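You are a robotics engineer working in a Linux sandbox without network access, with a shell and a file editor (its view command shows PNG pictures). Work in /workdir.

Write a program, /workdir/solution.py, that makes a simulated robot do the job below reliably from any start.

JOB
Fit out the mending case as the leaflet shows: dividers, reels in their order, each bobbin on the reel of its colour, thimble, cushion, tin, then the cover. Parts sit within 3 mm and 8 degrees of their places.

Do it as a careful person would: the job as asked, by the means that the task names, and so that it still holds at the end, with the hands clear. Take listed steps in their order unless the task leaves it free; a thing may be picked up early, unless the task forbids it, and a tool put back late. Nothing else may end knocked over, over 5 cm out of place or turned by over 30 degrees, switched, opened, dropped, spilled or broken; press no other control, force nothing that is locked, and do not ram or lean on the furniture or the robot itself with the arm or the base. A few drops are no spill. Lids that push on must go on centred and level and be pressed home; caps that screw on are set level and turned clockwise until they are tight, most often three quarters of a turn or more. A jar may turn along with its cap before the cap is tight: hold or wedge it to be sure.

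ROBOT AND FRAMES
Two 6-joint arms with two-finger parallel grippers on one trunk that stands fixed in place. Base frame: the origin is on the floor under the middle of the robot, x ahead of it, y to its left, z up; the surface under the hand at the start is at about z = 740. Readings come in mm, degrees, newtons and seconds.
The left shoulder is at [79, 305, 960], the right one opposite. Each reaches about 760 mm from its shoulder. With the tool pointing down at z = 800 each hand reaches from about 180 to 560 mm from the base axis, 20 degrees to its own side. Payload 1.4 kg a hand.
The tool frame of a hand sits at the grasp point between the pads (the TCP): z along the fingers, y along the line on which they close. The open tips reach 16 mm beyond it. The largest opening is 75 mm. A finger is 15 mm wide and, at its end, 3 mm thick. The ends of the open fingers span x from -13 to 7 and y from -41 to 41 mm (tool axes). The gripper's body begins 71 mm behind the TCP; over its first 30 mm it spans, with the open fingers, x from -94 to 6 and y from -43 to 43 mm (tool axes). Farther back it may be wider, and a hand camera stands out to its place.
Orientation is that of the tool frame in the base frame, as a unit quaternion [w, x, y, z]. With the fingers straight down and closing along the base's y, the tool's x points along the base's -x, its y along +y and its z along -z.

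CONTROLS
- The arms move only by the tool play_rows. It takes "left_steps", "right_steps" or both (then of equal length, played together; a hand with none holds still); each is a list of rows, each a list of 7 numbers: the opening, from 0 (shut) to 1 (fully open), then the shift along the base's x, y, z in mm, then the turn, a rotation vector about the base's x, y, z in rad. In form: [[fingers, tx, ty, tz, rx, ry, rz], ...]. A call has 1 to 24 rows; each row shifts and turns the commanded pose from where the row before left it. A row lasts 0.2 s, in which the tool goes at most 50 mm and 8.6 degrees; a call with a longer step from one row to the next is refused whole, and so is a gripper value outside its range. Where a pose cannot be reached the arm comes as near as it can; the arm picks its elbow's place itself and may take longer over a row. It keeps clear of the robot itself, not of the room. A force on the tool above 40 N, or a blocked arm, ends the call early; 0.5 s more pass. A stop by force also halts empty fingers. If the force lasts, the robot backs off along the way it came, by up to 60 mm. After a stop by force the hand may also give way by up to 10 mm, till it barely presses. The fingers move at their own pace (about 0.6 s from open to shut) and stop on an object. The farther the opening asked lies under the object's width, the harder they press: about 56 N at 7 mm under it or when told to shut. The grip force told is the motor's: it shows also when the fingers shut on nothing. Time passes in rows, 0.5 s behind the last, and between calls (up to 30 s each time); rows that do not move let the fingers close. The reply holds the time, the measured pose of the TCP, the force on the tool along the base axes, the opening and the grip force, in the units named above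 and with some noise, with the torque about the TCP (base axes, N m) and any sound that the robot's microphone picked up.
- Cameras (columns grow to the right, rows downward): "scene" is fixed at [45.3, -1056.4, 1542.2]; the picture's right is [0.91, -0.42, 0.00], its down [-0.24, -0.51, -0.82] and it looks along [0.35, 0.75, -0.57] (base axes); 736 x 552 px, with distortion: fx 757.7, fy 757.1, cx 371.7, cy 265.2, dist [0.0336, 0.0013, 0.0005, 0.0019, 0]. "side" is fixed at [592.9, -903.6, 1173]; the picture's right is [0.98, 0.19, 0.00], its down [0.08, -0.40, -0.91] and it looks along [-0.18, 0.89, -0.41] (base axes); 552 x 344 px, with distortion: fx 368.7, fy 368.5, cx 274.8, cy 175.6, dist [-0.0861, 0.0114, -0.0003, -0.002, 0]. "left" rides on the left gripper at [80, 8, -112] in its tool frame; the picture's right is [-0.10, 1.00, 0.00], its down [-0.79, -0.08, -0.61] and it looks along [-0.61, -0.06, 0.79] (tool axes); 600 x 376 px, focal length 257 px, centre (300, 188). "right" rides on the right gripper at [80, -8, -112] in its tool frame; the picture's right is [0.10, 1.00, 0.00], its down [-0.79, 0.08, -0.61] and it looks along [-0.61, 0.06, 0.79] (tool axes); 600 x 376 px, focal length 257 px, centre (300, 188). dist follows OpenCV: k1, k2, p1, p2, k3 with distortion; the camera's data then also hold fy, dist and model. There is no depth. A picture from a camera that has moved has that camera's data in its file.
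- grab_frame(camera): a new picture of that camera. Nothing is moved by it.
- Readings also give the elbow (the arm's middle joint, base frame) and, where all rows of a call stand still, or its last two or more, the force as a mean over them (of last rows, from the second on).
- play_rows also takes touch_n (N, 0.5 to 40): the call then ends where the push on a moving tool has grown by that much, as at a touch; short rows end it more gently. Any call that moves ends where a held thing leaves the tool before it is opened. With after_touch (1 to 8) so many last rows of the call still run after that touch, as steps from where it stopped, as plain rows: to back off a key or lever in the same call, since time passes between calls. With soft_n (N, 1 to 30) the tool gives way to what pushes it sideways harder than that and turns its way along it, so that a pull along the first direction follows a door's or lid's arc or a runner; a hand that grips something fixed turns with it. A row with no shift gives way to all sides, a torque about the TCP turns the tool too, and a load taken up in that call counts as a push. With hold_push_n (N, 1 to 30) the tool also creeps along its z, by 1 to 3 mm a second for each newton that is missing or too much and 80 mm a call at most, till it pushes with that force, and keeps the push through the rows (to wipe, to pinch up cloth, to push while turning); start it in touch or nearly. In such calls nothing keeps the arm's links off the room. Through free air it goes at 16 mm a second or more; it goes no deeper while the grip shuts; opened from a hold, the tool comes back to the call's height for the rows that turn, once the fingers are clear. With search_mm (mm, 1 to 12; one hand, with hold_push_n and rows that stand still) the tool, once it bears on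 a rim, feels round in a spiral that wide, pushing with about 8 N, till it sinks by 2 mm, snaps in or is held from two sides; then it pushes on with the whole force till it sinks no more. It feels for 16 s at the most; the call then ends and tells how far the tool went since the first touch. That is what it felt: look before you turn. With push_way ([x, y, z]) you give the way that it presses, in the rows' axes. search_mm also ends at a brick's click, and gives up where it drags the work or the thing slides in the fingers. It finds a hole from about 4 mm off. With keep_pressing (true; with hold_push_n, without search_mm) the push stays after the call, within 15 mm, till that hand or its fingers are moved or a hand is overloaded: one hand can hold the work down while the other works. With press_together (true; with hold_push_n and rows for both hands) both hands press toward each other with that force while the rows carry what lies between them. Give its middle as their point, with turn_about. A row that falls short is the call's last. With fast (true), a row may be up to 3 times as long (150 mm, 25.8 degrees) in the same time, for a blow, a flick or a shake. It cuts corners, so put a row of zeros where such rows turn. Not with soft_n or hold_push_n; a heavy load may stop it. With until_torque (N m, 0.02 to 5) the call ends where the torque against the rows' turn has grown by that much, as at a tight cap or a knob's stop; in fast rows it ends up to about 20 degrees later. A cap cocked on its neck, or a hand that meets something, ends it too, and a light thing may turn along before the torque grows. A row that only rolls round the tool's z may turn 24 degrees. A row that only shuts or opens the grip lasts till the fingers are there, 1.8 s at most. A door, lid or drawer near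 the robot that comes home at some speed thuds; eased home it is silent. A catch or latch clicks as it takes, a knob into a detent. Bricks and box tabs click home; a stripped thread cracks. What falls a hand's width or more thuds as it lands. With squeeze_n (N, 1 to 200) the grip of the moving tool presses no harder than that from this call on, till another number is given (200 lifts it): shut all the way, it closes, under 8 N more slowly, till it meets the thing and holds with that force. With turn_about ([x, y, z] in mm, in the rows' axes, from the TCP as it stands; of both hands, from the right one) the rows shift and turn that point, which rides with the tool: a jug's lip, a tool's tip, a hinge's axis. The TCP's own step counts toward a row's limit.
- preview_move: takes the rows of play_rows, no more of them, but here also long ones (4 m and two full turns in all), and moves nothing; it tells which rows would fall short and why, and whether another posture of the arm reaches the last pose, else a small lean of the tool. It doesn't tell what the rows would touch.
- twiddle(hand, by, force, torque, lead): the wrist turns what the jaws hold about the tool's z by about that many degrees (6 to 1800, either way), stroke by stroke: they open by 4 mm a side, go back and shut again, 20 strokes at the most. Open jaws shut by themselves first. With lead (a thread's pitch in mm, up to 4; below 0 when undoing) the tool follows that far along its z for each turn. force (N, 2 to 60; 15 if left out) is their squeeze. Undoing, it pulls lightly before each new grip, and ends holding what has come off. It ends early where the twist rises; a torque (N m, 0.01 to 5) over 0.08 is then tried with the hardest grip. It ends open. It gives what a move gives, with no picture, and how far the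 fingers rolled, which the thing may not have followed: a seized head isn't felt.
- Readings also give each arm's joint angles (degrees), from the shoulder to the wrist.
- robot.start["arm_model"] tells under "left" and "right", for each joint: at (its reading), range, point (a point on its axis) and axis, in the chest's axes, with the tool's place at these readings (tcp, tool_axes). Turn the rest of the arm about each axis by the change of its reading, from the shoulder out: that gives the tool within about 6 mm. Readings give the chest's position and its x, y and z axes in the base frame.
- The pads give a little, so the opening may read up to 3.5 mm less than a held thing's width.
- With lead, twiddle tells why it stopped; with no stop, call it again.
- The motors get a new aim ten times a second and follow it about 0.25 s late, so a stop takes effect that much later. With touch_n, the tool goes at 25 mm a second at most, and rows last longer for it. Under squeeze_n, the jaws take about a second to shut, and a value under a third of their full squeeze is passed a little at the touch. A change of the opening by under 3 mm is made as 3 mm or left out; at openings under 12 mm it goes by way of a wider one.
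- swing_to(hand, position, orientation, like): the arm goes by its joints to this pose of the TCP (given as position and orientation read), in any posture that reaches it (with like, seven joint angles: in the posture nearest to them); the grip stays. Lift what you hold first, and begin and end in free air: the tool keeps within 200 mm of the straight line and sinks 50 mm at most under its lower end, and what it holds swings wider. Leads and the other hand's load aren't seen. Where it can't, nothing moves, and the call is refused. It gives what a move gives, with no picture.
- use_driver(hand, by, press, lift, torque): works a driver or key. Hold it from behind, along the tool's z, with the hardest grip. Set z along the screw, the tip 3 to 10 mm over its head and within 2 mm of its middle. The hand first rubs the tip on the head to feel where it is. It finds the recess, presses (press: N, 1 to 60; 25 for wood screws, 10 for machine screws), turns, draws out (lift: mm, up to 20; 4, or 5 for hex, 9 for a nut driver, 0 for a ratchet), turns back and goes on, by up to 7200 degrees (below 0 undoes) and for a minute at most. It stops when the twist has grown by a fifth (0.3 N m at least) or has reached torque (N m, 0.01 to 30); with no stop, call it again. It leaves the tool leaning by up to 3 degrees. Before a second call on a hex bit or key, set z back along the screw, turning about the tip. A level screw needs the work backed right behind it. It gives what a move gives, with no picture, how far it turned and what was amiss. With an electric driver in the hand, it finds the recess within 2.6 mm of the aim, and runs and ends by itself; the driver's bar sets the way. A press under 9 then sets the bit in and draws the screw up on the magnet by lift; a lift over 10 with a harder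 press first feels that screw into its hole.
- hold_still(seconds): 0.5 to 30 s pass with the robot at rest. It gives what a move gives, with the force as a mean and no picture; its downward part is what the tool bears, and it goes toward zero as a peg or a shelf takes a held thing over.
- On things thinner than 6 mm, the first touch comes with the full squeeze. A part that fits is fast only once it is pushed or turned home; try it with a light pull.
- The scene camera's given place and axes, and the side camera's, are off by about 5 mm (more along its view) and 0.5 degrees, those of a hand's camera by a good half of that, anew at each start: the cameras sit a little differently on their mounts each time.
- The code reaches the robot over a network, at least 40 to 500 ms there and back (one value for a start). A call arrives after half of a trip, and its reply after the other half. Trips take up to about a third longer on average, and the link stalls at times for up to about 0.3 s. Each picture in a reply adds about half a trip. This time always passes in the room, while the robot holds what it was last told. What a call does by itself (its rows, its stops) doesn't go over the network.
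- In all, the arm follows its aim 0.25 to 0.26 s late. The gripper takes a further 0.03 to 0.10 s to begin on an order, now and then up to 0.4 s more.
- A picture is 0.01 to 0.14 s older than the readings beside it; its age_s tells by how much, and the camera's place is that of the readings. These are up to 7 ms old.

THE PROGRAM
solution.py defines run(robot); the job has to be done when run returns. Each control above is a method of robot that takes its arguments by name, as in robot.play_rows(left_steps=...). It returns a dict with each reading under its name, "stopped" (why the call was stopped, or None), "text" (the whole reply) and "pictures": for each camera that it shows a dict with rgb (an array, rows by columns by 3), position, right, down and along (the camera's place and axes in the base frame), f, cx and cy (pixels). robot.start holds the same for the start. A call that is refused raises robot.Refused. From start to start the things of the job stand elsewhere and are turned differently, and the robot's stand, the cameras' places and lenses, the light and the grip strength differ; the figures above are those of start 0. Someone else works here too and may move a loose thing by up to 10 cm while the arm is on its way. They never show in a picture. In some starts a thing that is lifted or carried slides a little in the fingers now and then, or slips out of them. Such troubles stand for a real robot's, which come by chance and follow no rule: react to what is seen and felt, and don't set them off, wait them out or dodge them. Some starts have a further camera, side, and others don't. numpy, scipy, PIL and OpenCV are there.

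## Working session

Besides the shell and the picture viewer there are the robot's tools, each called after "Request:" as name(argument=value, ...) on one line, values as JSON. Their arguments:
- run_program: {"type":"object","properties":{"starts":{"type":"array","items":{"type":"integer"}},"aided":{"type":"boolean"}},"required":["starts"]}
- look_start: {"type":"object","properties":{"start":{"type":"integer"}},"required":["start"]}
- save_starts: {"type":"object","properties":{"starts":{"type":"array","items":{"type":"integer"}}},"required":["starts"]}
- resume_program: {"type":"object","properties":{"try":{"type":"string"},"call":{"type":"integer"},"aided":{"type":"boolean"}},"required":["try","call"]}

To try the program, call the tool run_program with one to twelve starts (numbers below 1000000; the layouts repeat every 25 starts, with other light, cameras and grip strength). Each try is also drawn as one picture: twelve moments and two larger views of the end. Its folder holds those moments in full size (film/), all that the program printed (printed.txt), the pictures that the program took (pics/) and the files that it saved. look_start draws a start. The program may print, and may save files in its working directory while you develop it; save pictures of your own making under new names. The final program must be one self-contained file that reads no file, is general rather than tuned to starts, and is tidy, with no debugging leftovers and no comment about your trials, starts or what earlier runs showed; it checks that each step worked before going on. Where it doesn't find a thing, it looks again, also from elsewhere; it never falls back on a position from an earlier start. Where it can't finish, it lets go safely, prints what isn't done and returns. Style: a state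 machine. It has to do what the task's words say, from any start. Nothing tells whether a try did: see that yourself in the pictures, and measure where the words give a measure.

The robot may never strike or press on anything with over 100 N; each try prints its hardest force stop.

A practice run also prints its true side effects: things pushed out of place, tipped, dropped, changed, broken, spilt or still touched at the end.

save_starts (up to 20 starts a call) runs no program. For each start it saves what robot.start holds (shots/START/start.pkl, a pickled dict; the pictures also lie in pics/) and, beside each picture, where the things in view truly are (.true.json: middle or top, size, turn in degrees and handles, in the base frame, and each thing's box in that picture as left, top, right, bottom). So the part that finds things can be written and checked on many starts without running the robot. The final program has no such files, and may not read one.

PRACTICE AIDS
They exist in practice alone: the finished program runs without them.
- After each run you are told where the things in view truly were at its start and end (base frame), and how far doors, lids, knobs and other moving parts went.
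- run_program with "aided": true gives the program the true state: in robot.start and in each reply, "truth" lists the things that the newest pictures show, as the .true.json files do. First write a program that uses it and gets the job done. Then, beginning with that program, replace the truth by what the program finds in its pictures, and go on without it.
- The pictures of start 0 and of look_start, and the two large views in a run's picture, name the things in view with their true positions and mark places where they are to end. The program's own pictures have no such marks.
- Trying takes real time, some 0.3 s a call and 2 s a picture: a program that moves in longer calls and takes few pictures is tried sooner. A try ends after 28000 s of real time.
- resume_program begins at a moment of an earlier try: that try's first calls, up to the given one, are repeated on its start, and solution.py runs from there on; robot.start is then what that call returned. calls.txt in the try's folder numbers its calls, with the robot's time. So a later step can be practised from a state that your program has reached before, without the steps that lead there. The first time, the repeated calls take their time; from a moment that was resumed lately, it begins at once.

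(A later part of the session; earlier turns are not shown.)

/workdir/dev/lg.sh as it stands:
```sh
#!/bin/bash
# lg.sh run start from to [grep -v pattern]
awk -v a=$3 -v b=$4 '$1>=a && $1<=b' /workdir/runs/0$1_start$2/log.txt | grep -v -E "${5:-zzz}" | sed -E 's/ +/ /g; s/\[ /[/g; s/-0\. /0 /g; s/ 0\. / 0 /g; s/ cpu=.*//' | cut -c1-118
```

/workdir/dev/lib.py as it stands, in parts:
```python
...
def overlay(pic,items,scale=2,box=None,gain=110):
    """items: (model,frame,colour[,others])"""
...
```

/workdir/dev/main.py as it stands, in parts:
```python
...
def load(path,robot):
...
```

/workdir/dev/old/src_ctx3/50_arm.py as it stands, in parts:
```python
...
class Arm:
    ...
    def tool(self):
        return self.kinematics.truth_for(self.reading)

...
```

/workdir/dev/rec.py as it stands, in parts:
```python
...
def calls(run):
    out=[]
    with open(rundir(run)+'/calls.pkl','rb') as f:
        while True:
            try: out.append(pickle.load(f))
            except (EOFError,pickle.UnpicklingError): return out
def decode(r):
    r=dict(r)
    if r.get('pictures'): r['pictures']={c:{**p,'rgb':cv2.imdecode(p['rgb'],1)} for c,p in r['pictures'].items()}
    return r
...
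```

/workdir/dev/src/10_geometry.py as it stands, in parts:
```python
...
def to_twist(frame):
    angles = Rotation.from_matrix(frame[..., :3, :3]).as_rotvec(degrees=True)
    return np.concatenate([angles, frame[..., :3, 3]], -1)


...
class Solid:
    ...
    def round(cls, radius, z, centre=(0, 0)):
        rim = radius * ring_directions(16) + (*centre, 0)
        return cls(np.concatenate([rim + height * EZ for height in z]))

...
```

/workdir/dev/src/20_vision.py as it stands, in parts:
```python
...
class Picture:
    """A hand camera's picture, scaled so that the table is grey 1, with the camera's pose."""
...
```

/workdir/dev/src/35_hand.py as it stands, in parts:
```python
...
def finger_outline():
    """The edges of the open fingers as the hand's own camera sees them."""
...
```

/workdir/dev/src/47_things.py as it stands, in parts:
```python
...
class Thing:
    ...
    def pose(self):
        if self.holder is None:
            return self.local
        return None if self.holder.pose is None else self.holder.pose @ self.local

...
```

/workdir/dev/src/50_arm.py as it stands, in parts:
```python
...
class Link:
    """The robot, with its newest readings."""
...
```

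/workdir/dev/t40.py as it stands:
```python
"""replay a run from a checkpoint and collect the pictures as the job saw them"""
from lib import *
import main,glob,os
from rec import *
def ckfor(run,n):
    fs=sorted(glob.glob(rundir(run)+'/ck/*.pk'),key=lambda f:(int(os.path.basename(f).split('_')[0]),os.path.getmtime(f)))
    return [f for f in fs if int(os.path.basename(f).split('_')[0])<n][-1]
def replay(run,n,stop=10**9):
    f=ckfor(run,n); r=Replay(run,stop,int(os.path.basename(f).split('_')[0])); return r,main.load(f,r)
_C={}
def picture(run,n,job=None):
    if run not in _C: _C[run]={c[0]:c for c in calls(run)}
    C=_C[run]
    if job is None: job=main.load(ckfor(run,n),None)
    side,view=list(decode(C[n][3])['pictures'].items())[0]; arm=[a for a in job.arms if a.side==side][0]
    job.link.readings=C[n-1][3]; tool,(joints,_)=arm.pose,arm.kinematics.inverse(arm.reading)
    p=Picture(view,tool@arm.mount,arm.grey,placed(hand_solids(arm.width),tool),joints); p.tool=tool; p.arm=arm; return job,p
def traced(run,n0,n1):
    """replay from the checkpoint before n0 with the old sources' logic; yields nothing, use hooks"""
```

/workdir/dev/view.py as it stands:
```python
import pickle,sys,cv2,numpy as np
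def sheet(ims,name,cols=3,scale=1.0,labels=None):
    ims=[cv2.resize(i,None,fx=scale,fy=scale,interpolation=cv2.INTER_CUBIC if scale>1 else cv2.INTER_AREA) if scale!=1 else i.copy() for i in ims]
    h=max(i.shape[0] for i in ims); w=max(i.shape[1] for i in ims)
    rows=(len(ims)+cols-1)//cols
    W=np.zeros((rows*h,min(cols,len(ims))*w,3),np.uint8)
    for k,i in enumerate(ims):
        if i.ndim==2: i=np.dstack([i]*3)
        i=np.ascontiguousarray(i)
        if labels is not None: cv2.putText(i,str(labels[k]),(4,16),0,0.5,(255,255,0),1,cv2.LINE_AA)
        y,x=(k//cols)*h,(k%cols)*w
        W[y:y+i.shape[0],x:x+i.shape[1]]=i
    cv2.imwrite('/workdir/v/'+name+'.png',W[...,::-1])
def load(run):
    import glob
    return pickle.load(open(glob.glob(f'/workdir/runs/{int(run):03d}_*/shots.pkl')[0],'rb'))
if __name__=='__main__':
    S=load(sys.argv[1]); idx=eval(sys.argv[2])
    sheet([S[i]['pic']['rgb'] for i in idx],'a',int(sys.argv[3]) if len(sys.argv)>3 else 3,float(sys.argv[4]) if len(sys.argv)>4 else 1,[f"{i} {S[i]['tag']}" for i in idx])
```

Request:
run_program(starts=[10,11,12,13,14,15,16,17,18,19])

```text
start 10: the program ran to its end; ended at 1024 s after 750 calls; force stops 0; side effects: none; picture: runs/022_start10/film.png
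truly, at the start (base frame, mm): mending case middle [606.0, 48.0, 771.0], turned 102.0 degrees; long divider middle [516.0, 424.0, 758.0], turned -86.0 degrees; short divider middle [396.0, 415.0, 758.0], turned -86.0 degrees; short divider middle [436.0, 418.0, 758.0], turned -86.0 degrees; short divider middle [476.0, 421.0, 758.0], turned -86.0 degrees; red cotton reel middle [716.0, -219.0, 759.0], turned -140.0 degrees; red bobbin middle [645.0, -388.0, 746.0], turned -166.0 degrees; blue cotton reel middle [604.0, -230.0, 759.0], turned -7.0 degrees; blue bobbin middle [564.0, -165.0, 746.0], turned 130.0 degrees; green cotton reel middle [525.0, -333.0, 759.0], turned -1.0 degrees; green bobbin middle [582.0, -302.0, 746.0], turned -163.0 degrees; black cotton reel middle [486.0, -133.0, 759.0], turned 48.0 degrees; black bobbin middle [375.0, -387.0, 746.0], turned -59.0 degrees; thimble middle [559.0, -233.0, 751.0], turned -56.0 degrees; pin cushion middle [459.0, 79.0, 760.0], turned 143.0 degrees; button tin middle [394.0, -209.0, 763.0], turned -145.0 degrees
truly, at the end (base frame, mm): mending case middle [451.0, 45.0, 771.0], turned 103.0 degrees; long divider middle [451.0, 45.0, 760.0], turned 102.0 degrees; short divider middle [438.0, 103.0, 760.0], turned -167.0 degrees; short divider middle [451.0, 45.0, 760.0], turned -167.0 degrees; short divider middle [464.0, -14.0, 760.0], turned -168.0 degrees; red cotton reel middle [439.0, -51.0, 767.0], turned -63.0 degrees; red bobbin middle [438.0, -50.0, 792.0], turned -125.0 degrees; blue cotton reel middle [425.0, 8.0, 767.0], turned 65.0 degrees; blue bobbin middle [426.0, 8.0, 792.0], turned 158.0 degrees; green cotton reel middle [412.0, 66.0, 767.0], turned 71.0 degrees; green bobbin middle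 [412.0, 67.0, 792.0], turned -120.0 degrees; black cotton reel middle [399.0, 125.0, 767.0], turned 105.0 degrees; black bobbin middle [400.0, 125.0, 792.0], turned 13.0 degrees; thimble middle [503.0, -36.0, 772.0], turned -30.0 degrees; pin cushion middle [489.0, 22.0, 768.0], turned 124.0 degrees; button tin middle [477.0, 81.0, 771.0], turned -88.0 degrees
750 the case is fitted out

start 11: the program ran to its end; ended at 959 s after 764 calls; force stops 0; side effects: none; picture: runs/022_start11/film.png
truly, at the start (base frame, mm): mending case middle [621.0, -10.0, 771.0], turned 97.0 degrees; long divider middle [504.0, 316.0, 758.0], turned -95.0 degrees; short divider middle [385.0, 326.0, 758.0], turned -95.0 degrees; short divider middle [425.0, 323.0, 758.0], turned -95.0 degrees; short divider middle [464.0, 319.0, 758.0], turned -95.0 degrees; red cotton reel middle [502.0, -272.0, 759.0], turned 61.0 degrees; red bobbin middle [373.0, -33.0, 746.0], turned -85.0 degrees; blue cotton reel middle [492.0, -146.0, 759.0], turned -157.0 degrees; blue bobbin middle [572.0, -466.0, 746.0], turned -70.0 degrees; green cotton reel middle [536.0, -326.0, 759.0], turned 100.0 degrees; green bobbin middle [423.0, -334.0, 746.0], turned -31.0 degrees; black cotton reel middle [523.0, -217.0, 759.0], turned 59.0 degrees; black bobbin middle [492.0, -424.0, 746.0], turned 101.0 degrees; thimble middle [495.0, -8.0, 751.0], turned -28.0 degrees; pin cushion middle [389.0, -215.0, 760.0], turned -62.0 degrees; button tin middle [632.0, -211.0, 763.0], turned -105.0 degrees
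truly, at the end (base frame, mm): mending case middle [430.0, 3.0, 771.0], turned 98.0 degrees; long divider middle [431.0, 3.0, 760.0], turned 98.0 degrees; short divider middle [423.0, 62.0, 760.0], turned -172.0 degrees; short divider middle [431.0, 3.0, 760.0], turned -172.0 degrees; short divider middle [439.0, -57.0, 760.0], turned -172.0 degrees; red cotton reel middle [410.0, -91.0, 767.0], turned 129.0 degrees; red bobbin middle [411.0, -91.0, 792.0], turned -92.0 degrees; blue cotton reel middle [402.0, -32.0, 767.0], turned -102.0 degrees; blue bobbin middle [402.0, -32.0, 792.0], turned -16.0 degrees; green cotton reel middle [394.0, 28.0, 767.0], turned 167.0 degrees; green bobbin middle [394.0, 28.0, 792.0], turned 8.0 degrees; black cotton reel middle [385.0, 87.0, 767.0], turned 111.0 degrees; black bobbin middle [385.0, 87.0, 792.0], turned 169.0 degrees; thimble middle [476.0, -82.0, 772.0], turned -35.0 degrees; pin cushion middle [467.0, -22.0, 768.0], turned -9.0 degrees; button tin middle [460.0, 37.0, 771.0], turned -52.0 degrees
764 the case is fitted out

start 12: the program ran to its end; ended at 985 s after 894 calls; force stops 0; side effects: none; picture: runs/022_start12/film.png
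truly, at the start (base frame, mm): mending case middle [588.0, 84.0, 771.0], turned -81.0 degrees; long divider middle [516.0, 444.0, 758.0], turned -93.0 degrees; short divider middle [396.0, 452.0, 758.0], turned -93.0 degrees; short divider middle [436.0, 449.0, 758.0], turned -93.0 degrees; short divider middle [476.0, 447.0, 758.0], turned -93.0 degrees; red cotton reel middle [387.0, -260.0, 759.0], turned 162.0 degrees; red bobbin middle [565.0, -164.0, 746.0], turned 155.0 degrees; blue cotton reel middle [745.0, 190.0, 759.0], turned -96.0 degrees; blue bobbin middle [453.0, -11.0, 746.0], turned 153.0 degrees; green cotton reel middle [462.0, -283.0, 759.0], turned 102.0 degrees; green bobbin middle [495.0, -182.0, 746.0], turned -101.0 degrees; black cotton reel middle [613.0, -100.0, 759.0], turned 26.0 degrees; black bobbin middle [376.0, 14.0, 746.0], turned 41.0 degrees; thimble middle [426.0, -67.0, 751.0], turned -174.0 degrees; pin cushion middle [464.0, -359.0, 760.0], turned 37.0 degrees; button tin middle [499.0, -96.0, 763.0], turned -9.0 degrees
truly, at the end (base frame, mm): mending case middle [455.0, 25.0, 771.0], turned -81.0 degrees; long divider middle [455.0, 25.0, 760.0], turned 99.0 degrees; short divider middle [465.0, -34.0, 760.0], turned -171.0 degrees; short divider middle [455.0, 26.0, 760.0], turned -171.0 degrees; short divider middle [446.0, 85.0, 760.0], turned -170.0 degrees; red cotton reel middle [472.0, 120.0, 767.0], turned -174.0 degrees; red bobbin middle [473.0, 120.0, 792.0], turned 178.0 degrees; blue cotton reel middle [482.0, 61.0, 767.0], turned -135.0 degrees; blue bobbin middle [483.0, 61.0, 792.0], turned 179.0 degrees; green cotton reel middle [493.0, 1.0, 767.0], turned 171.0 degrees; green bobbin middle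 [493.0, 2.0, 792.0], turned -78.0 degrees; black cotton reel middle [503.0, -58.0, 767.0], turned 65.0 degrees; black bobbin middle [502.0, -58.0, 792.0], turned 9.0 degrees; thimble middle [407.0, 109.0, 772.0], turned -151.0 degrees; pin cushion middle [418.0, 50.0, 768.0], turned 121.0 degrees; button tin middle [428.0, -9.0, 771.0], turned 30.0 degrees
411 SEAT: the red reel does not go in
803 PICK: the fingers missed the cover
815 PICK: the fingers missed the cover
826 PICK: the fingers missed the cover
837 PICK: the fingers missed the cover
849 PICK: the fingers missed the cover
860 PICK: the fingers missed the cover
871 PICK: the fingers missed the cover
883 PICK: the fingers missed the cover
894 PICK: the fingers missed the cover

start 13: the program ran to its end; ended at 1053 s after 875 calls; force stops 0; side effects: none; picture: runs/022_start13/film.png
truly, at the start (base frame, mm): mending case middle [489.0, 109.0, 771.0], turned -5.0 degrees; long divider middle [480.0, 471.0, 758.0], turned -86.0 degrees; short divider middle [360.0, 464.0, 758.0], turned -86.0 degrees; short divider middle [400.0, 466.0, 758.0], turned -86.0 degrees; short divider middle [440.0, 469.0, 758.0], turned -86.0 degrees; red cotton reel middle [555.0, -157.0, 759.0], turned 158.0 degrees; red bobbin middle [439.0, -58.0, 746.0], turned -107.0 degrees; blue cotton reel middle [650.0, -31.0, 759.0], turned 90.0 degrees; blue bobbin middle [532.0, -228.0, 746.0], turned -125.0 degrees; green cotton reel middle [722.0, -231.0, 759.0], turned -137.0 degrees; green bobbin middle [552.0, -39.0, 746.0], turned -83.0 degrees; black cotton reel middle [311.0, 79.0, 759.0], turned -82.0 degrees; black bobbin middle [426.0, -5.0, 746.0], turned 91.0 degrees; thimble middle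 [443.0, 299.0, 751.0], turned -35.0 degrees; pin cushion middle [571.0, -356.0, 760.0], turned 40.0 degrees; button tin middle [334.0, -269.0, 763.0], turned 76.0 degrees
truly, at the end (base frame, mm): mending case middle [435.0, 56.0, 771.0], turned 10.0 degrees; long divider middle [435.0, 56.0, 760.0], turned -170.0 degrees; short divider middle [494.0, 67.0, 760.0], turned 101.0 degrees; short divider middle [435.0, 56.0, 760.0], turned 101.0 degrees; short divider middle [376.0, 45.0, 760.0], turned 101.0 degrees; red cotton reel middle [340.0, 73.0, 767.0], turned -175.0 degrees; red bobbin middle [341.0, 73.0, 792.0], turned -95.0 degrees; blue cotton reel middle [400.0, 83.0, 767.0], turned 118.0 degrees; blue bobbin middle [399.0, 83.0, 792.0], turned -83.0 degrees; green cotton reel middle [458.0, 94.0, 767.0], turned -96.0 degrees; green bobbin middle [459.0, 95.0, 792.0], turned -63.0 degrees; black cotton reel middle [518.0, 105.0, 767.0], turned -56.0 degrees; black bobbin middle [517.0, 105.0, 792.0], turned 116.0 degrees; thimble middle [353.0, 7.0, 772.0], turned -84.0 degrees; pin cushion middle [411.0, 19.0, 768.0], turned 81.0 degrees; button tin middle [470.0, 29.0, 771.0], turned 117.0 degrees
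418 PICK: the blue reel is not where it was
875 the case is fitted out

start 14: the program ran to its end; ended at 1096 s after 864 calls; force stops 0; side effects: none; picture: runs/022_start14/film.png
truly, at the start (base frame, mm): mending case middle [566.0, 100.0, 771.0], turned 130.0 degrees; long divider middle [470.0, 437.0, 758.0], turned -71.0 degrees; short divider middle [356.0, 398.0, 758.0], turned -71.0 degrees; short divider middle [394.0, 411.0, 758.0], turned -71.0 degrees; short divider middle [432.0, 424.0, 758.0], turned -71.0 degrees; red cotton reel middle [319.0, 23.0, 759.0], turned -18.0 degrees; red bobbin middle [635.0, -153.0, 746.0], turned 95.0 degrees; blue cotton reel middle [570.0, -348.0, 759.0], turned -134.0 degrees; blue bobbin middle [431.0, -273.0, 746.0], turned 150.0 degrees; green cotton reel middle [567.0, -215.0, 759.0], turned 75.0 degrees; green bobbin middle [358.0, -104.0, 746.0], turned -169.0 degrees; black cotton reel middle [472.0, -355.0, 759.0], turned 60.0 degrees; black bobbin middle [346.0, -286.0, 746.0], turned 69.0 degrees; thimble middle [597.0, -296.0, 751.0], turned 71.0 degrees; pin cushion middle [657.0, -260.0, 760.0], turned 132.0 degrees; button tin middle [457.0, -208.0, 763.0], turned 121.0 degrees
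truly, at the end (base frame, mm): mending case middle [452.0, 27.0, 771.0], turned 117.0 degrees; long divider middle [452.0, 27.0, 760.0], turned -63.0 degrees; short divider middle [424.0, 80.0, 760.0], turned -153.0 degrees; short divider middle [452.0, 27.0, 760.0], turned -153.0 degrees; short divider middle [479.0, -27.0, 760.0], turned -153.0 degrees; red cotton reel middle [463.0, -69.0, 767.0], turned 23.0 degrees; red bobbin middle [463.0, -69.0, 792.0], turned 107.0 degrees; blue cotton reel middle [436.0, -14.0, 767.0], turned -47.0 degrees; blue bobbin middle [436.0, -14.0, 792.0], turned -167.0 degrees; green cotton reel middle [408.0, 39.0, 767.0], turned 141.0 degrees; green bobbin middle [409.0, 39.0, 792.0], turned -153.0 degrees; black cotton reel middle [381.0, 92.0, 767.0], turned 159.0 degrees; black bobbin middle [381.0, 92.0, 792.0], turned 123.0 degrees; thimble middle [523.0, -38.0, 772.0], turned 98.0 degrees; pin cushion middle [495.0, 16.0, 768.0], turned -141.0 degrees; button tin middle [468.0, 68.0, 771.0], turned -168.0 degrees
357 PICK: the green reel is not where it was
567 not seen in its place: black bobbin
585 SET_DOWN: the black bobbin is not where it was
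634 not seen in its place: black bobbin
691 not seen in its place: black bobbin
864 not done: black bobbin

start 15: the program ran to its end; ended at 1069 s after 813 calls; force stops 0; side effects: none; picture: runs/022_start15/film.png
truly, at the start (base frame, mm): mending case middle [516.0, 144.0, 771.0], turned 23.0 degrees; long divider middle [537.0, 418.0, 758.0], turned -101.0 degrees; short divider middle [420.0, 442.0, 758.0], turned -101.0 degrees; short divider middle [459.0, 434.0, 758.0], turned -101.0 degrees; short divider middle [498.0, 426.0, 758.0], turned -101.0 degrees; red cotton reel middle [505.0, -90.0, 759.0], turned 162.0 degrees; red bobbin middle [577.0, -56.0, 746.0], turned -178.0 degrees; blue cotton reel middle [661.0, -47.0, 759.0], turned 119.0 degrees; blue bobbin middle [596.0, -167.0, 746.0], turned -159.0 degrees; green cotton reel middle [539.0, -411.0, 759.0], turned 102.0 degrees; green bobbin middle [526.0, -247.0, 746.0], turned 2.0 degrees; black cotton reel middle [475.0, -254.0, 759.0], turned 108.0 degrees; black bobbin middle [761.0, -250.0, 746.0], turned -35.0 degrees; thimble middle [466.0, -18.0, 751.0], turned -163.0 degrees; pin cushion middle [403.0, -245.0, 760.0], turned -4.0 degrees; button tin middle [375.0, -351.0, 763.0], turned 110.0 degrees
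truly, at the end (base frame, mm): mending case middle [434.0, -1.0, 771.0], turned 81.0 degrees; long divider middle [434.0, -1.0, 760.0], turned 81.0 degrees; short divider middle [444.0, 59.0, 760.0], turned 171.0 degrees; short divider middle [434.0, -1.0, 760.0], turned 171.0 degrees; short divider middle [425.0, -60.0, 760.0], turned 171.0 degrees; red cotton reel middle [387.0, -84.0, 767.0], turned -179.0 degrees; red bobbin middle [387.0, -84.0, 792.0], turned -173.0 degrees; blue cotton reel middle [396.0, -25.0, 767.0], turned 153.0 degrees; blue bobbin middle [397.0, -25.0, 792.0], turned -138.0 degrees; green cotton reel middle [406.0, 34.0, 767.0], turned 167.0 degrees; green bobbin middle [406.0, 35.0, 792.0], turned 52.0 degrees; black cotton reel middle [416.0, 93.0, 767.0], turned 158.0 degrees; black bobbin middle [416.0, 94.0, 792.0], turned 32.0 degrees; thimble middle [451.0, -95.0, 772.0], turned -143.0 degrees; pin cushion middle [462.0, -35.0, 768.0], turned 31.0 degrees; button tin middle [471.0, 23.0, 771.0], turned 175.0 degrees
555 PICK: the green bobbin is not where it was
595 PICK: the black bobbin is not where it was
625 SET_DOWN: the black bobbin is not where it was
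813 the case is fitted out

start 16: the program ran to its end; ended at 806 s after 743 calls; force stops 0; side effects: none; picture: runs/022_start16/film.png
truly, at the start (base frame, mm): mending case middle [540.0, 110.0, 771.0], turned 132.0 degrees; long divider middle [484.0, 412.0, 758.0], turned -96.0 degrees; short divider middle [365.0, 425.0, 758.0], turned -96.0 degrees; short divider middle [405.0, 421.0, 758.0], turned -96.0 degrees; short divider middle [444.0, 416.0, 758.0], turned -96.0 degrees; red cotton reel middle [471.0, -141.0, 759.0], turned -74.0 degrees; red bobbin middle [416.0, -153.0, 746.0], turned -164.0 degrees; blue cotton reel middle [356.0, 234.0, 759.0], turned 128.0 degrees; blue bobbin middle [364.0, -122.0, 746.0], turned -40.0 degrees; green cotton reel middle [316.0, -50.0, 759.0], turned 163.0 degrees; green bobbin middle [320.0, -386.0, 746.0], turned -144.0 degrees; black cotton reel middle [519.0, -202.0, 759.0], turned 83.0 degrees; black bobbin middle [557.0, -126.0, 746.0], turned -87.0 degrees; thimble middle [661.0, -170.0, 751.0], turned 104.0 degrees; pin cushion middle [416.0, -341.0, 760.0], turned 9.0 degrees; button tin middle [494.0, -291.0, 763.0], turned -75.0 degrees
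truly, at the end (base frame, mm): mending case middle [416.0, 40.0, 771.0], turned 119.0 degrees; long divider middle [416.0, 40.0, 760.0], turned 119.0 degrees; short divider middle [388.0, 93.0, 760.0], turned -151.0 degrees; short divider middle [417.0, 41.0, 760.0], turned -151.0 degrees; short divider middle [445.0, -12.0, 760.0], turned -152.0 degrees; red cotton reel middle [430.0, -54.0, 767.0], turned -1.0 degrees; red bobbin middle [431.0, -54.0, 792.0], turned -166.0 degrees; blue cotton reel middle [402.0, -2.0, 767.0], turned 83.0 degrees; blue bobbin middle [402.0, -1.0, 792.0], turned -25.0 degrees; green cotton reel middle [373.0, 50.0, 767.0], turned 163.0 degrees; green bobbin middle [374.0, 51.0, 792.0], turned -84.0 degrees; black cotton reel middle [344.0, 104.0, 767.0], turned 158.0 degrees; black bobbin middle [344.0, 104.0, 792.0], turned -42.0 degrees; thimble middle [489.0, -23.0, 772.0], turned 118.0 degrees; pin cushion middle [459.0, 30.0, 768.0], turned 98.0 degrees; button tin middle [431.0, 82.0, 771.0], turned -1.0 degrees
681 PICK: the cover is not where it was
743 the case is fitted out

start 17: the program ran to its end; ended at 1252 s after 971 calls; force stops 0; side effects: none; picture: runs/022_start17/film.png
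truly, at the start (base frame, mm): mending case middle [692.0, -33.0, 771.0], turned 82.0 degrees; long divider middle [596.0, 308.0, 758.0], turned -122.0 degrees; short divider middle [494.0, 372.0, 758.0], turned -122.0 degrees; short divider middle [528.0, 350.0, 758.0], turned -122.0 degrees; short divider middle [562.0, 329.0, 758.0], turned -122.0 degrees; red cotton reel middle [549.0, -159.0, 759.0], turned 61.0 degrees; red bobbin middle [488.0, -133.0, 746.0], turned -124.0 degrees; blue cotton reel middle [525.0, -491.0, 759.0], turned -52.0 degrees; blue bobbin middle [669.0, -225.0, 746.0], turned -110.0 degrees; green cotton reel middle [428.0, -192.0, 759.0], turned -108.0 degrees; green bobbin middle [544.0, 34.0, 746.0], turned 78.0 degrees; black cotton reel middle [496.0, -215.0, 759.0], turned -19.0 degrees; black bobbin middle [506.0, -372.0, 746.0], turned -22.0 degrees; thimble middle [590.0, -331.0, 751.0], turned 110.0 degrees; pin cushion middle [674.0, -394.0, 760.0], turned -159.0 degrees; button tin middle [473.0, -78.0, 763.0], turned -155.0 degrees
truly, at the end (base frame, mm): mending case middle [488.0, -14.0, 771.0], turned 85.0 degrees; long divider middle [488.0, -14.0, 760.0], turned 85.0 degrees; short divider middle [494.0, 45.0, 760.0], turned 175.0 degrees; short divider middle [488.0, -14.0, 760.0], turned 175.0 degrees; short divider middle [483.0, -74.0, 760.0], turned 175.0 degrees; red cotton reel middle [446.0, -101.0, 767.0], turned 100.0 degrees; red bobbin middle [447.0, -100.0, 792.0], turned -70.0 degrees; blue cotton reel middle [452.0, -41.0, 767.0], turned 33.0 degrees; blue bobbin middle [453.0, -41.0, 792.0], turned -95.0 degrees; green cotton reel middle [457.0, 19.0, 767.0], turned -69.0 degrees; black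 cotton reel middle [463.0, 79.0, 767.0], turned 20.0 degrees; black bobbin middle [464.0, 79.0, 792.0], turned 22.0 degrees; thimble middle [512.0, -106.0, 772.0], turned 134.0 degrees; pin cushion middle [518.0, -47.0, 768.0], turned -90.0 degrees; button tin middle [523.0, 13.0, 771.0], turned -176.0 degrees; case cover middle [842.0, 298.0, 782.0], turned -109.0 degrees
180 PICK: the tin is not where it was
225 PULL_CASE: the case is not where it was
704 not seen in its place: black bobbin
764 not seen in its place: black bobbin
857 PICK: the cushion is not where it was
959 PICK: the fingers missed the cover
965 PICK: the cover is not where it was
971 PLAN: no way was found to move the cover
971 PLAN: no way was found to move the cover
971 PLAN: no way was found to move the cover
971 PLAN: no way was found to move the cover
971 PLAN: no way was found to move the cover

start 18: the program ran to its end; ended at 1170 s after 820 calls; force stops 0; side effects: none; picture: runs/022_start18/film.png
truly, at the start (base frame, mm): mending case middle [503.0, 130.0, 771.0], turned 90.0 degrees; long divider middle [516.0, 403.0, 758.0], turned -88.0 degrees; short divider middle [396.0, 397.0, 758.0], turned -88.0 degrees; short divider middle [436.0, 399.0, 758.0], turned -88.0 degrees; short divider middle [476.0, 401.0, 758.0], turned -88.0 degrees; red cotton reel middle [419.0, -187.0, 759.0], turned -115.0 degrees; red bobbin middle [597.0, -126.0, 746.0], turned -101.0 degrees; blue cotton reel middle [639.0, -8.0, 759.0], turned -123.0 degrees; blue bobbin middle [506.0, -173.0, 746.0], turned 161.0 degrees; green cotton reel middle [538.0, -222.0, 759.0], turned -162.0 degrees; green bobbin middle [389.0, 222.0, 746.0], turned -87.0 degrees; black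 cotton reel middle [646.0, 80.0, 759.0], turned -175.0 degrees; black bobbin middle [362.0, 38.0, 746.0], turned 53.0 degrees; thimble middle [608.0, -76.0, 751.0], turned -68.0 degrees; pin cushion middle [655.0, -279.0, 760.0], turned 157.0 degrees; button tin middle [512.0, -279.0, 763.0], turned 69.0 degrees
truly, at the end (base frame, mm): mending case middle [475.0, 5.0, 771.0], turned 89.0 degrees; long divider middle [475.0, 5.0, 760.0], turned 89.0 degrees; short divider middle [477.0, 65.0, 760.0], turned 179.0 degrees; short divider middle [476.0, 5.0, 760.0], turned 179.0 degrees; short divider middle [475.0, -55.0, 760.0], turned 179.0 degrees; red cotton reel middle [441.0, -84.0, 767.0], turned -69.0 degrees; red bobbin middle [441.0, -84.0, 792.0], turned -88.0 degrees; blue cotton reel middle [442.0, -25.0, 767.0], turned -152.0 degrees; blue bobbin middle [442.0, -25.0, 792.0], turned 175.0 degrees; green cotton reel middle [443.0, 36.0, 767.0], turned -114.0 degrees; green bobbin middle [443.0, 36.0, 792.0], turned -103.0 degrees; black cotton reel middle [443.0, 95.0, 767.0], turned 138.0 degrees; black bobbin middle [444.0, 95.0, 792.0], turned 52.0 degrees; thimble middle [508.0, -85.0, 772.0], turned -65.0 degrees; pin cushion middle [508.0, -25.0, 768.0], turned -114.0 degrees; button tin middle [509.0, 35.0, 771.0], turned 128.0 degrees
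566 PICK: the black bobbin is not where it was
645 SEAT: the thimble does not go in
656 SET_DOWN: the thimble is not where it was
820 the case is fitted out

start 19: the program ran to its end; ended at 533 s after 459 calls; force stops 0; side effects: mc long is still touched; picture: runs/022_start19/film.png
truly, at the start (base frame, mm): mending case middle [607.0, 112.0, 771.0], turned 19.0 degrees; long divider middle [520.0, 421.0, 758.0], turned -95.0 degrees; short divider middle [401.0, 431.0, 758.0], turned -95.0 degrees; short divider middle [440.0, 428.0, 758.0], turned -95.0 degrees; short divider middle [480.0, 425.0, 758.0], turned -95.0 degrees; red cotton reel middle [416.0, -153.0, 759.0], turned 149.0 degrees; red bobbin middle [624.0, -54.0, 746.0], turned 179.0 degrees; blue cotton reel middle [731.0, -104.0, 759.0], turned -22.0 degrees; blue bobbin middle [613.0, -306.0, 746.0], turned -11.0 degrees; green cotton reel middle [401.0, -211.0, 759.0], turned -151.0 degrees; green bobbin middle [663.0, -193.0, 746.0], turned 42.0 degrees; black cotton reel middle [360.0, -304.0, 759.0], turned 109.0 degrees; black bobbin middle [495.0, -290.0, 746.0], turned 8.0 degrees; thimble middle [426.0, 269.0, 751.0], turned 9.0 degrees; pin cushion middle [414.0, 135.0, 760.0], turned 18.0 degrees; button tin middle [501.0, -121.0, 763.0], turned -113.0 degrees
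truly, at the end (base frame, mm): mending case middle [487.0, 27.0, 771.0], turned 29.0 degrees; long divider middle [484.0, 32.0, 807.0], turned -151.0 degrees; short divider middle [395.0, 432.0, 758.0], turned -95.0 degrees; short divider middle [435.0, 428.0, 758.0], turned -95.0 degrees; short divider middle [475.0, 425.0, 758.0], turned -95.0 degrees; red cotton reel middle [416.0, -153.0, 759.0], turned 149.0 degrees; red bobbin middle [624.0, -54.0, 746.0], turned 179.0 degrees; blue cotton reel middle [731.0, -104.0, 759.0], turned -22.0 degrees; blue bobbin middle [613.0, -306.0, 746.0], turned -11.0 degrees; green cotton reel middle [401.0, -211.0, 759.0], turned -151.0 degrees; green bobbin middle [663.0, -193.0, 746.0], turned 42.0 degrees; black cotton reel middle [360.0, -304.0, 759.0], turned 109.0 degrees; black bobbin middle [495.0, -290.0, 746.0], turned 8.0 degrees; thimble middle [426.0, 269.0, 751.0], turned 9.0 degrees; pin cushion middle [414.0, 135.0, 760.0], turned 18.0 degrees; button tin middle [501.0, -121.0, 763.0], turned -113.0 degrees
166 SEAT: the long divider does not go in
206 SEAT: the long divider does not go in
244 SEAT: the long divider does not go in
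284 SEAT: the long divider does not go in
317 SEAT: the long divider does not go in
319 SET_DOWN: the left hand was stopped: stopped in row 8 (left hand): the held thing left the tool; the commanded pose is now the measured one
349 SEAT: the long divider does not go in
381 SEAT: the long divider does not go in
419 SEAT: the long divider does not go in
459 SEAT: the long divider does not go in
```

```bash
cd /workdir; dev/lg.sh 22 19 130 250 "STATE PLAN|fit case 3 0.[89]|fit case 3 1.0" | head -64
```

```text
131 fit case 3 0.48 96 [0.2 -0.7 0.1 1.2 -1.9 2. ]
131 fit case 5 0.81 148 [0.3 -0.8 0.3 5.5 0.7 3.9]
134 fit case 3 0.49 97 [0.3 -0.7 0.8 0 -2.4 1.3]
134 fit case 5 0.79 145 [0.2 -0.8 0.9 4.4 1.9 4.3]
139 STATE PICK long divider left tilt 15 cost 49 from [513. 434.] yaw 86 to [0. 0.] yaw 0 seat True t=176
143 fit long divider 3 0.93 128 [0 -0.1 0.1 -1.8 0.5 0.3]
146 fit long divider 3 0.90 138 [0. -0.1 0 -1. -0.1 -0.2]
148 hold long divider [-0.1 -0.3 -0.3 2.1 1. 0.4] F [-1.2 -0.5 0.9] w 3.4
152 fit long divider 3 0.25 15 [0. 0 0.2 0 -0.1 0.1]
152 STATE SEAT t=194
155 fit long divider 3 0.05 3 [0. 0 -0.1 0 -0.1 -0.1]
159 sight 0.9 [-0.1 0 0 0.7 0.5 -0.7] F [1.1 -1.2 -0.1] w 3.4
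165 fit case 3 0.75 183 [-0.4 0.2 0 -1.9 0.6 -3.6]
165 sight 3.0 [0.1 0.2 -0.2 2.8 -0.7 13.3] F [-3. 1.1 19.6] w 3.4
165 lower False [0.1 0.2 -0.2 2.8 -0.7 13.3] F [-3. 1.1 19.6]
166 PRINT SEAT: the long divider does not go in
166 STATE RECOVER t=211
167 STATE PICK long divider left tilt 15 cost 49 from [492. 37.] yaw 30 to [580. 240.] yaw 15 seat False t=213
167 STATE SET_DOWN t=213
170 fit long divider 3 0.02 1 [0. 0 0. 0 -0.2 0 ]
177 fit long divider 3 0.13 18 [0. 0 -2. 0.2 -0.8 0 ]
177 fit long divider 5 0.85 79 [0 0 0.5 -1.1 6.2 -0.8]
177 STATE PICK long divider left tilt 15 cost 12 from [577. 246.] yaw 15 to [0. 0.] yaw 0 seat True t=225
181 fit long divider 3 0.84 115 [0 -0.1 0.2 0 2. 1.6]
184 fit long divider 3 0.80 122 [0. -0.1 0.1 -0.9 0 0.9]
186 hold long divider [0.1 0 -0.2 -0.6 -0.1 0.9] F [0.3 -0.6 0.9] w 3.0
190 fit long divider 3 0.02 1 [0. 0 0. 0 -0.4 0 ]
190 STATE SEAT t=237
193 fit long divider 3 0.05 3 [0. 0 0.3 0 -0.7 0.2]
199 sight 1.0 [0.3 0 -0.1 0.2 0.8 -2. ] F [2.7 -2.1 0.3] w 3.0
205 fit case 3 0.78 193 [-0.2 0.2 0 -1.1 1.1 -3.9]
205 sight 1.2 [0. 0.6 -0.1 0.9 -0.6 14.4] F [-1.1 -0.4 23.6] w 3.2
205 lower False [0. 0.6 -0.1 0.9 -0.6 14.4] F [-1.1 -0.4 23.6]
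206 PRINT SEAT: the long divider does not go in
206 STATE RECOVER t=255
207 STATE PICK long divider left tilt 15 cost 55 from [491. 37.] yaw 30 to [580. 240.] yaw 15 seat False t=256
207 STATE SET_DOWN t=256
210 fit long divider 3 0.02 1 [0. 0 0. 0 -0.3 0 ]
217 fit long divider 3 0.14 19 [0. 0 -1.9 0 -0.9 0 ]
217 fit long divider 5 0.78 76 [0 0 0.3 2.1 6.4 -1.1]
217 STATE PICK long divider left tilt 15 cost 12 from [580. 248.] yaw 15 to [0. 0.] yaw 0 seat True t=269
221 fit long divider 3 0.90 123 [0 -0.1 0 -0.7 1. 1.9]
224 fit long divider 3 0.91 139 [0. -0.1 0 1.7 -0.5 -0.7]
226 hold long divider [0.1 0.1 -0.1 0.3 -0.1 0.7] F [0.5 -0.9 0.8] w 3.4
230 fit long divider 3 0.02 1 [0. 0 0. 0 -0.3 0 ]
230 STATE SEAT t=281
233 fit long divider 3 0.03 2 [0. 0 0.1 0 -0.3 0.1]
237 sight 1.2 [0.1 0 0 1. 0.7 0.5] F [-1.6 0.3 0.6] w 3.4
243 sight 5.2 [-0.6 2.2 -0.3 -5.1 -0.3 12.8] F [-3.3 1.8 21.9] w 3.4
243 lower False [-0.6 2.2 -0.3 -5.1 -0.3 12.8] F [-3.3 1.8 21.9]
244 PRINT SEAT: the long divider does not go in
244 STATE RECOVER t=297
245 STATE PICK long divider left tilt 15 cost 51 from [484. 33.] yaw 30 to [580. 240.] yaw 15 seat False t=298
245 STATE SET_DOWN t=298
248 fit long divider 3 0.02 1 [0. 0 0. 0 -0.3 0 ]
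```

```bash
cd /workdir/dev; cat > t56.py <<'E'
from t40 import *
ims=[]
run='022_start19'
C=calls(run); print([(c[0],c[1]) for c in C[:12]])
for c in C[1:12]:
    if c[1]=='grab_frame' and len(ims)<2:
        side,view=list(decode(c[3])['pictures'].items())[0]
        link=Link(type('R',(),{'start':decode(C[0][3])})); arm=Arm(link,side)
        p=Picture(view,arm.mount,np.median(view['rgb'][60:150],(0,1)),[])
        f=Fit(p,finger_outline(),np.eye(4),(0.2,0.2,0.2,3,3,3),(10,6,3,2)); print(side,f.support,f.count,to_twist(f.pose))
        ims.append(overlay(p,[(finger_outline(),f.pose,(255,0,0))],2,(150,90,450,290)))
job=main.load('/workdir/runs/022_start19/ck/152_SEAT.pk',None); job,p=picture(run,152,job); part=job.move.part
ims.append(overlay(p,[(part.model,p.tool@part.local,(255,0,0)),(finger_outline().edges[:,0]*(1,1,1)-np.outer(np.sign(finger_outline().edges[:,0,1]),EY)*(37.5-1.7),p.tool,(0,255,0))],2,(150,0,450,200)))
job,p=picture(run,146); part=job.move.part
ims.append(overlay(p,[(part.model,part.pose,(255,0,0)),(finger_outline().edges[:,0]*(1,1,1)-np.outer(np.sign(finger_outline().edges[:,0,1]),EY)*(37.5-12),p.tool,(0,255,0))],2,(150,0,450,200)))
sheet(ims,'a',2,1.0)
E
python t56.py
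```

```text
[(0, 'start'), (1, 'hold_still'), (2, 'grab_frame'), (3, 'play_rows'), (4, 'play_rows'), (5, 'hold_still'), (6, 'grab_frame'), (7, 'hold_still'), (8, 'grab_frame'), (9, 'hold_still'), (10, 'grab_frame'), (11, 'play_rows')]
right 0.32352455287214954 33.55237762279801 [-0.02 -0.01  0.01 -0.71 -1.19  1.17]
right 0.6527727849109852 67.67850915940178 [-0.08 -0.04  0.04 -2.93 -0.84  7.24]
```

View /workdir/v/a.png

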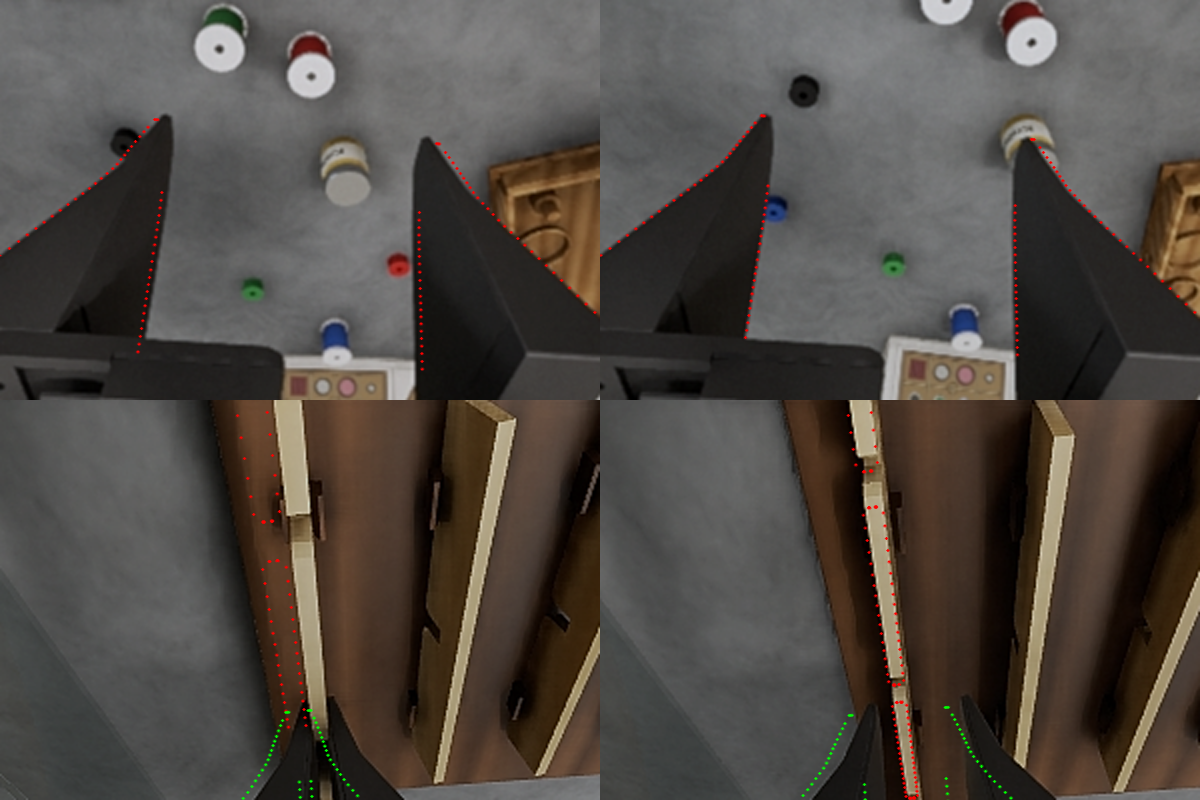

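```bash
cd /workdir/dev; ls ../shots | wc -l; cat > t57.py <<'E'
from lib import *
import glob,time
def robust(p):
    G=pose(np.array([(0,0,0),*(7*np.r_[np.eye(3),-np.eye(3)])]))
    fits=[Fit(p,finger_outline(),g,(0.2,0.2,0.2,8,8,8),(14,8,4,2,2)) for g in G]
    return fits
for f in sorted(glob.glob('/workdir/shots/*/start.pkl'),key=lambda f:int(f.split('/')[-2])):
    st=pickle.load(open(f,'rb')); link=Link(type('R',(),{'start':st})); o=[]
    for side in ('left','right'):
        arm=Arm(link,side); view=st['pictures'][side]
        p=Picture(view,arm.mount,np.median(view['rgb'][60:150],(0,1)),[])
        f0=Fit(p,finger_outline(),np.eye(4),(0.2,0.2,0.2,3,3,3),(10,6,3,2)); F=robust(p); b=max(F,key=lambda f:f.support)
        o.append(f'{f0.support:.2f}>{b.support:.2f} n{sum(norm(x.pose[:3,3]-b.pose[:3,3])<.5 for x in F)} {b.pose[:3,3].round(1)} d{norm(f0.pose[:3,3]-b.pose[:3,3]):.1f}')
    print(f.split('/')[-2],' | '.join(o).replace('  ',' '))
E
python t57.py
```

```text
25
0 0.95>0.95 n6 [-0.9 -3.  2. ] d0.2 | 1.00>1.00 n7 [-1.  0.8 3.3] d0.1
1 0.98>0.97 n5 [-3.8 1.5 2.1] d0.1 | 0.90>0.90 n7 [ 0.4 -0.9 0.2] d0.1
2 0.99>1.00 n7 [ 1.5 -0.9 -2.6] d0.1 | 0.98>0.98 n6 [ 3. -1.3 0.3] d0.0
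3 0.97>0.97 n5 [ 0.1 -2.4 2.2] d0.1 | 0.99>1.00 n6 [-1.2 0.4 -2.4] d0.1
4 0.93>0.94 n5 [-2.8 1.7 -1.6] d0.1 | 0.97>0.97 n7 [ 1.8 0.6 -0.3] d0.1
5 0.96>0.97 n6 [ 1.9 -1.3 -3. ] d0.1 | 1.00>1.00 n6 [-4.4 2.1 3.5] d0.2
6 0.92>0.92 n6 [ 3.3 0.3 -5.3] d0.3 | 0.99>1.00 n6 [ 2.1 2.7 -4. ] d0.2
7 0.95>0.94 n6 [-2.8 -0.5 0.8] d0.0 | 0.68>0.71 n5 [-0.8 -2.3 -1.2] d0.4
8 1.00>1.00 n6 [-3.  2.2 2. ] d0.1 | 0.88>0.89 n5 [-2.1 -2.2 -2. ] d0.1
9 1.00>1.00 n6 [-1.8 3.3 5.3] d0.3 | 0.89>0.89 n7 [-2.9 1.6 3.7] d0.2
10 0.92>0.91 n6 [-0.9 1.2 0.9] d0.0 | 0.98>0.98 n7 [ 2.2 -0.2 -4.3] d0.2
11 0.92>0.98 n5 [-4. -0.3 3.2] d0.6 | 0.93>0.93 n7 [ 1.1 0. -3.7] d0.2
12 0.97>0.97 n7 [-0.2 -0.2 -3.2] d0.2 | 0.99>0.99 n6 [ 1.2 0.7 -1.4] d0.0
13 0.99>0.99 n6 [2.7 3.2 0.1] d0.1 | 0.98>0.98 n6 [-5.7 1.6 2.2] d0.2
14 0.98>0.99 n5 [-3.7 2.3 2.9] d0.1 | 0.96>0.98 n7 [-1.  1.8 3.2] d0.2
15 0.99>0.99 n7 [-2.2 -0.5 3.4] d0.1 | 0.97>0.97 n7 [ 1.8 -0.7 -2.1] d0.1
16 0.96>0.94 n5 [ 4.2 -0.4 -6.2] d0.2 | 0.92>0.92 n6 [ 2.  2. -0.7] d0.1
17 0.98>0.98 n6 [-1.  2.6 1. ] d0.0 | 0.99>0.99 n6 [-5.6 -1.7 3.1] d0.1
18 0.95>0.95 n7 [ 2.4 -0.4 -2.4] d0.2 | 0.85>0.86 n5 [ 3.2 0.7 -1.9] d0.3
19 0.20>1.00 n6 [1.6 6. 2.8] d6.3 | 0.30>0.91 n5 [-3.8 -1.1 9.6] d9.1
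20 0.99>0.99 n4 [ 6.4 0.3 -3. ] d0.3 | 0.97>0.97 n5 [-0.1 -2. -3.3] d0.1
21 0.97>0.95 n6 [-2.8 -1.3 -1.6] d0.0 | 0.70>0.70 n5 [1.7 1.6 1.7] d0.0
22 0.98>0.98 n7 [ 3.9 0.1 -1.2] d0.1 | 0.98>0.96 n5 [-5.4 -2.3 6. ] d0.5
23 0.97>0.97 n7 [ 0.5 -0.5 2.6] d0.0 | 0.99>0.99 n6 [ 0.1 -3.6 2.2] d0.0
24 0.98>0.99 n7 [1.4 0.2 0.6] d0.0 | 1.00>1.00 n7 [ 4.3 -1.7 -3. ] d0.1
```

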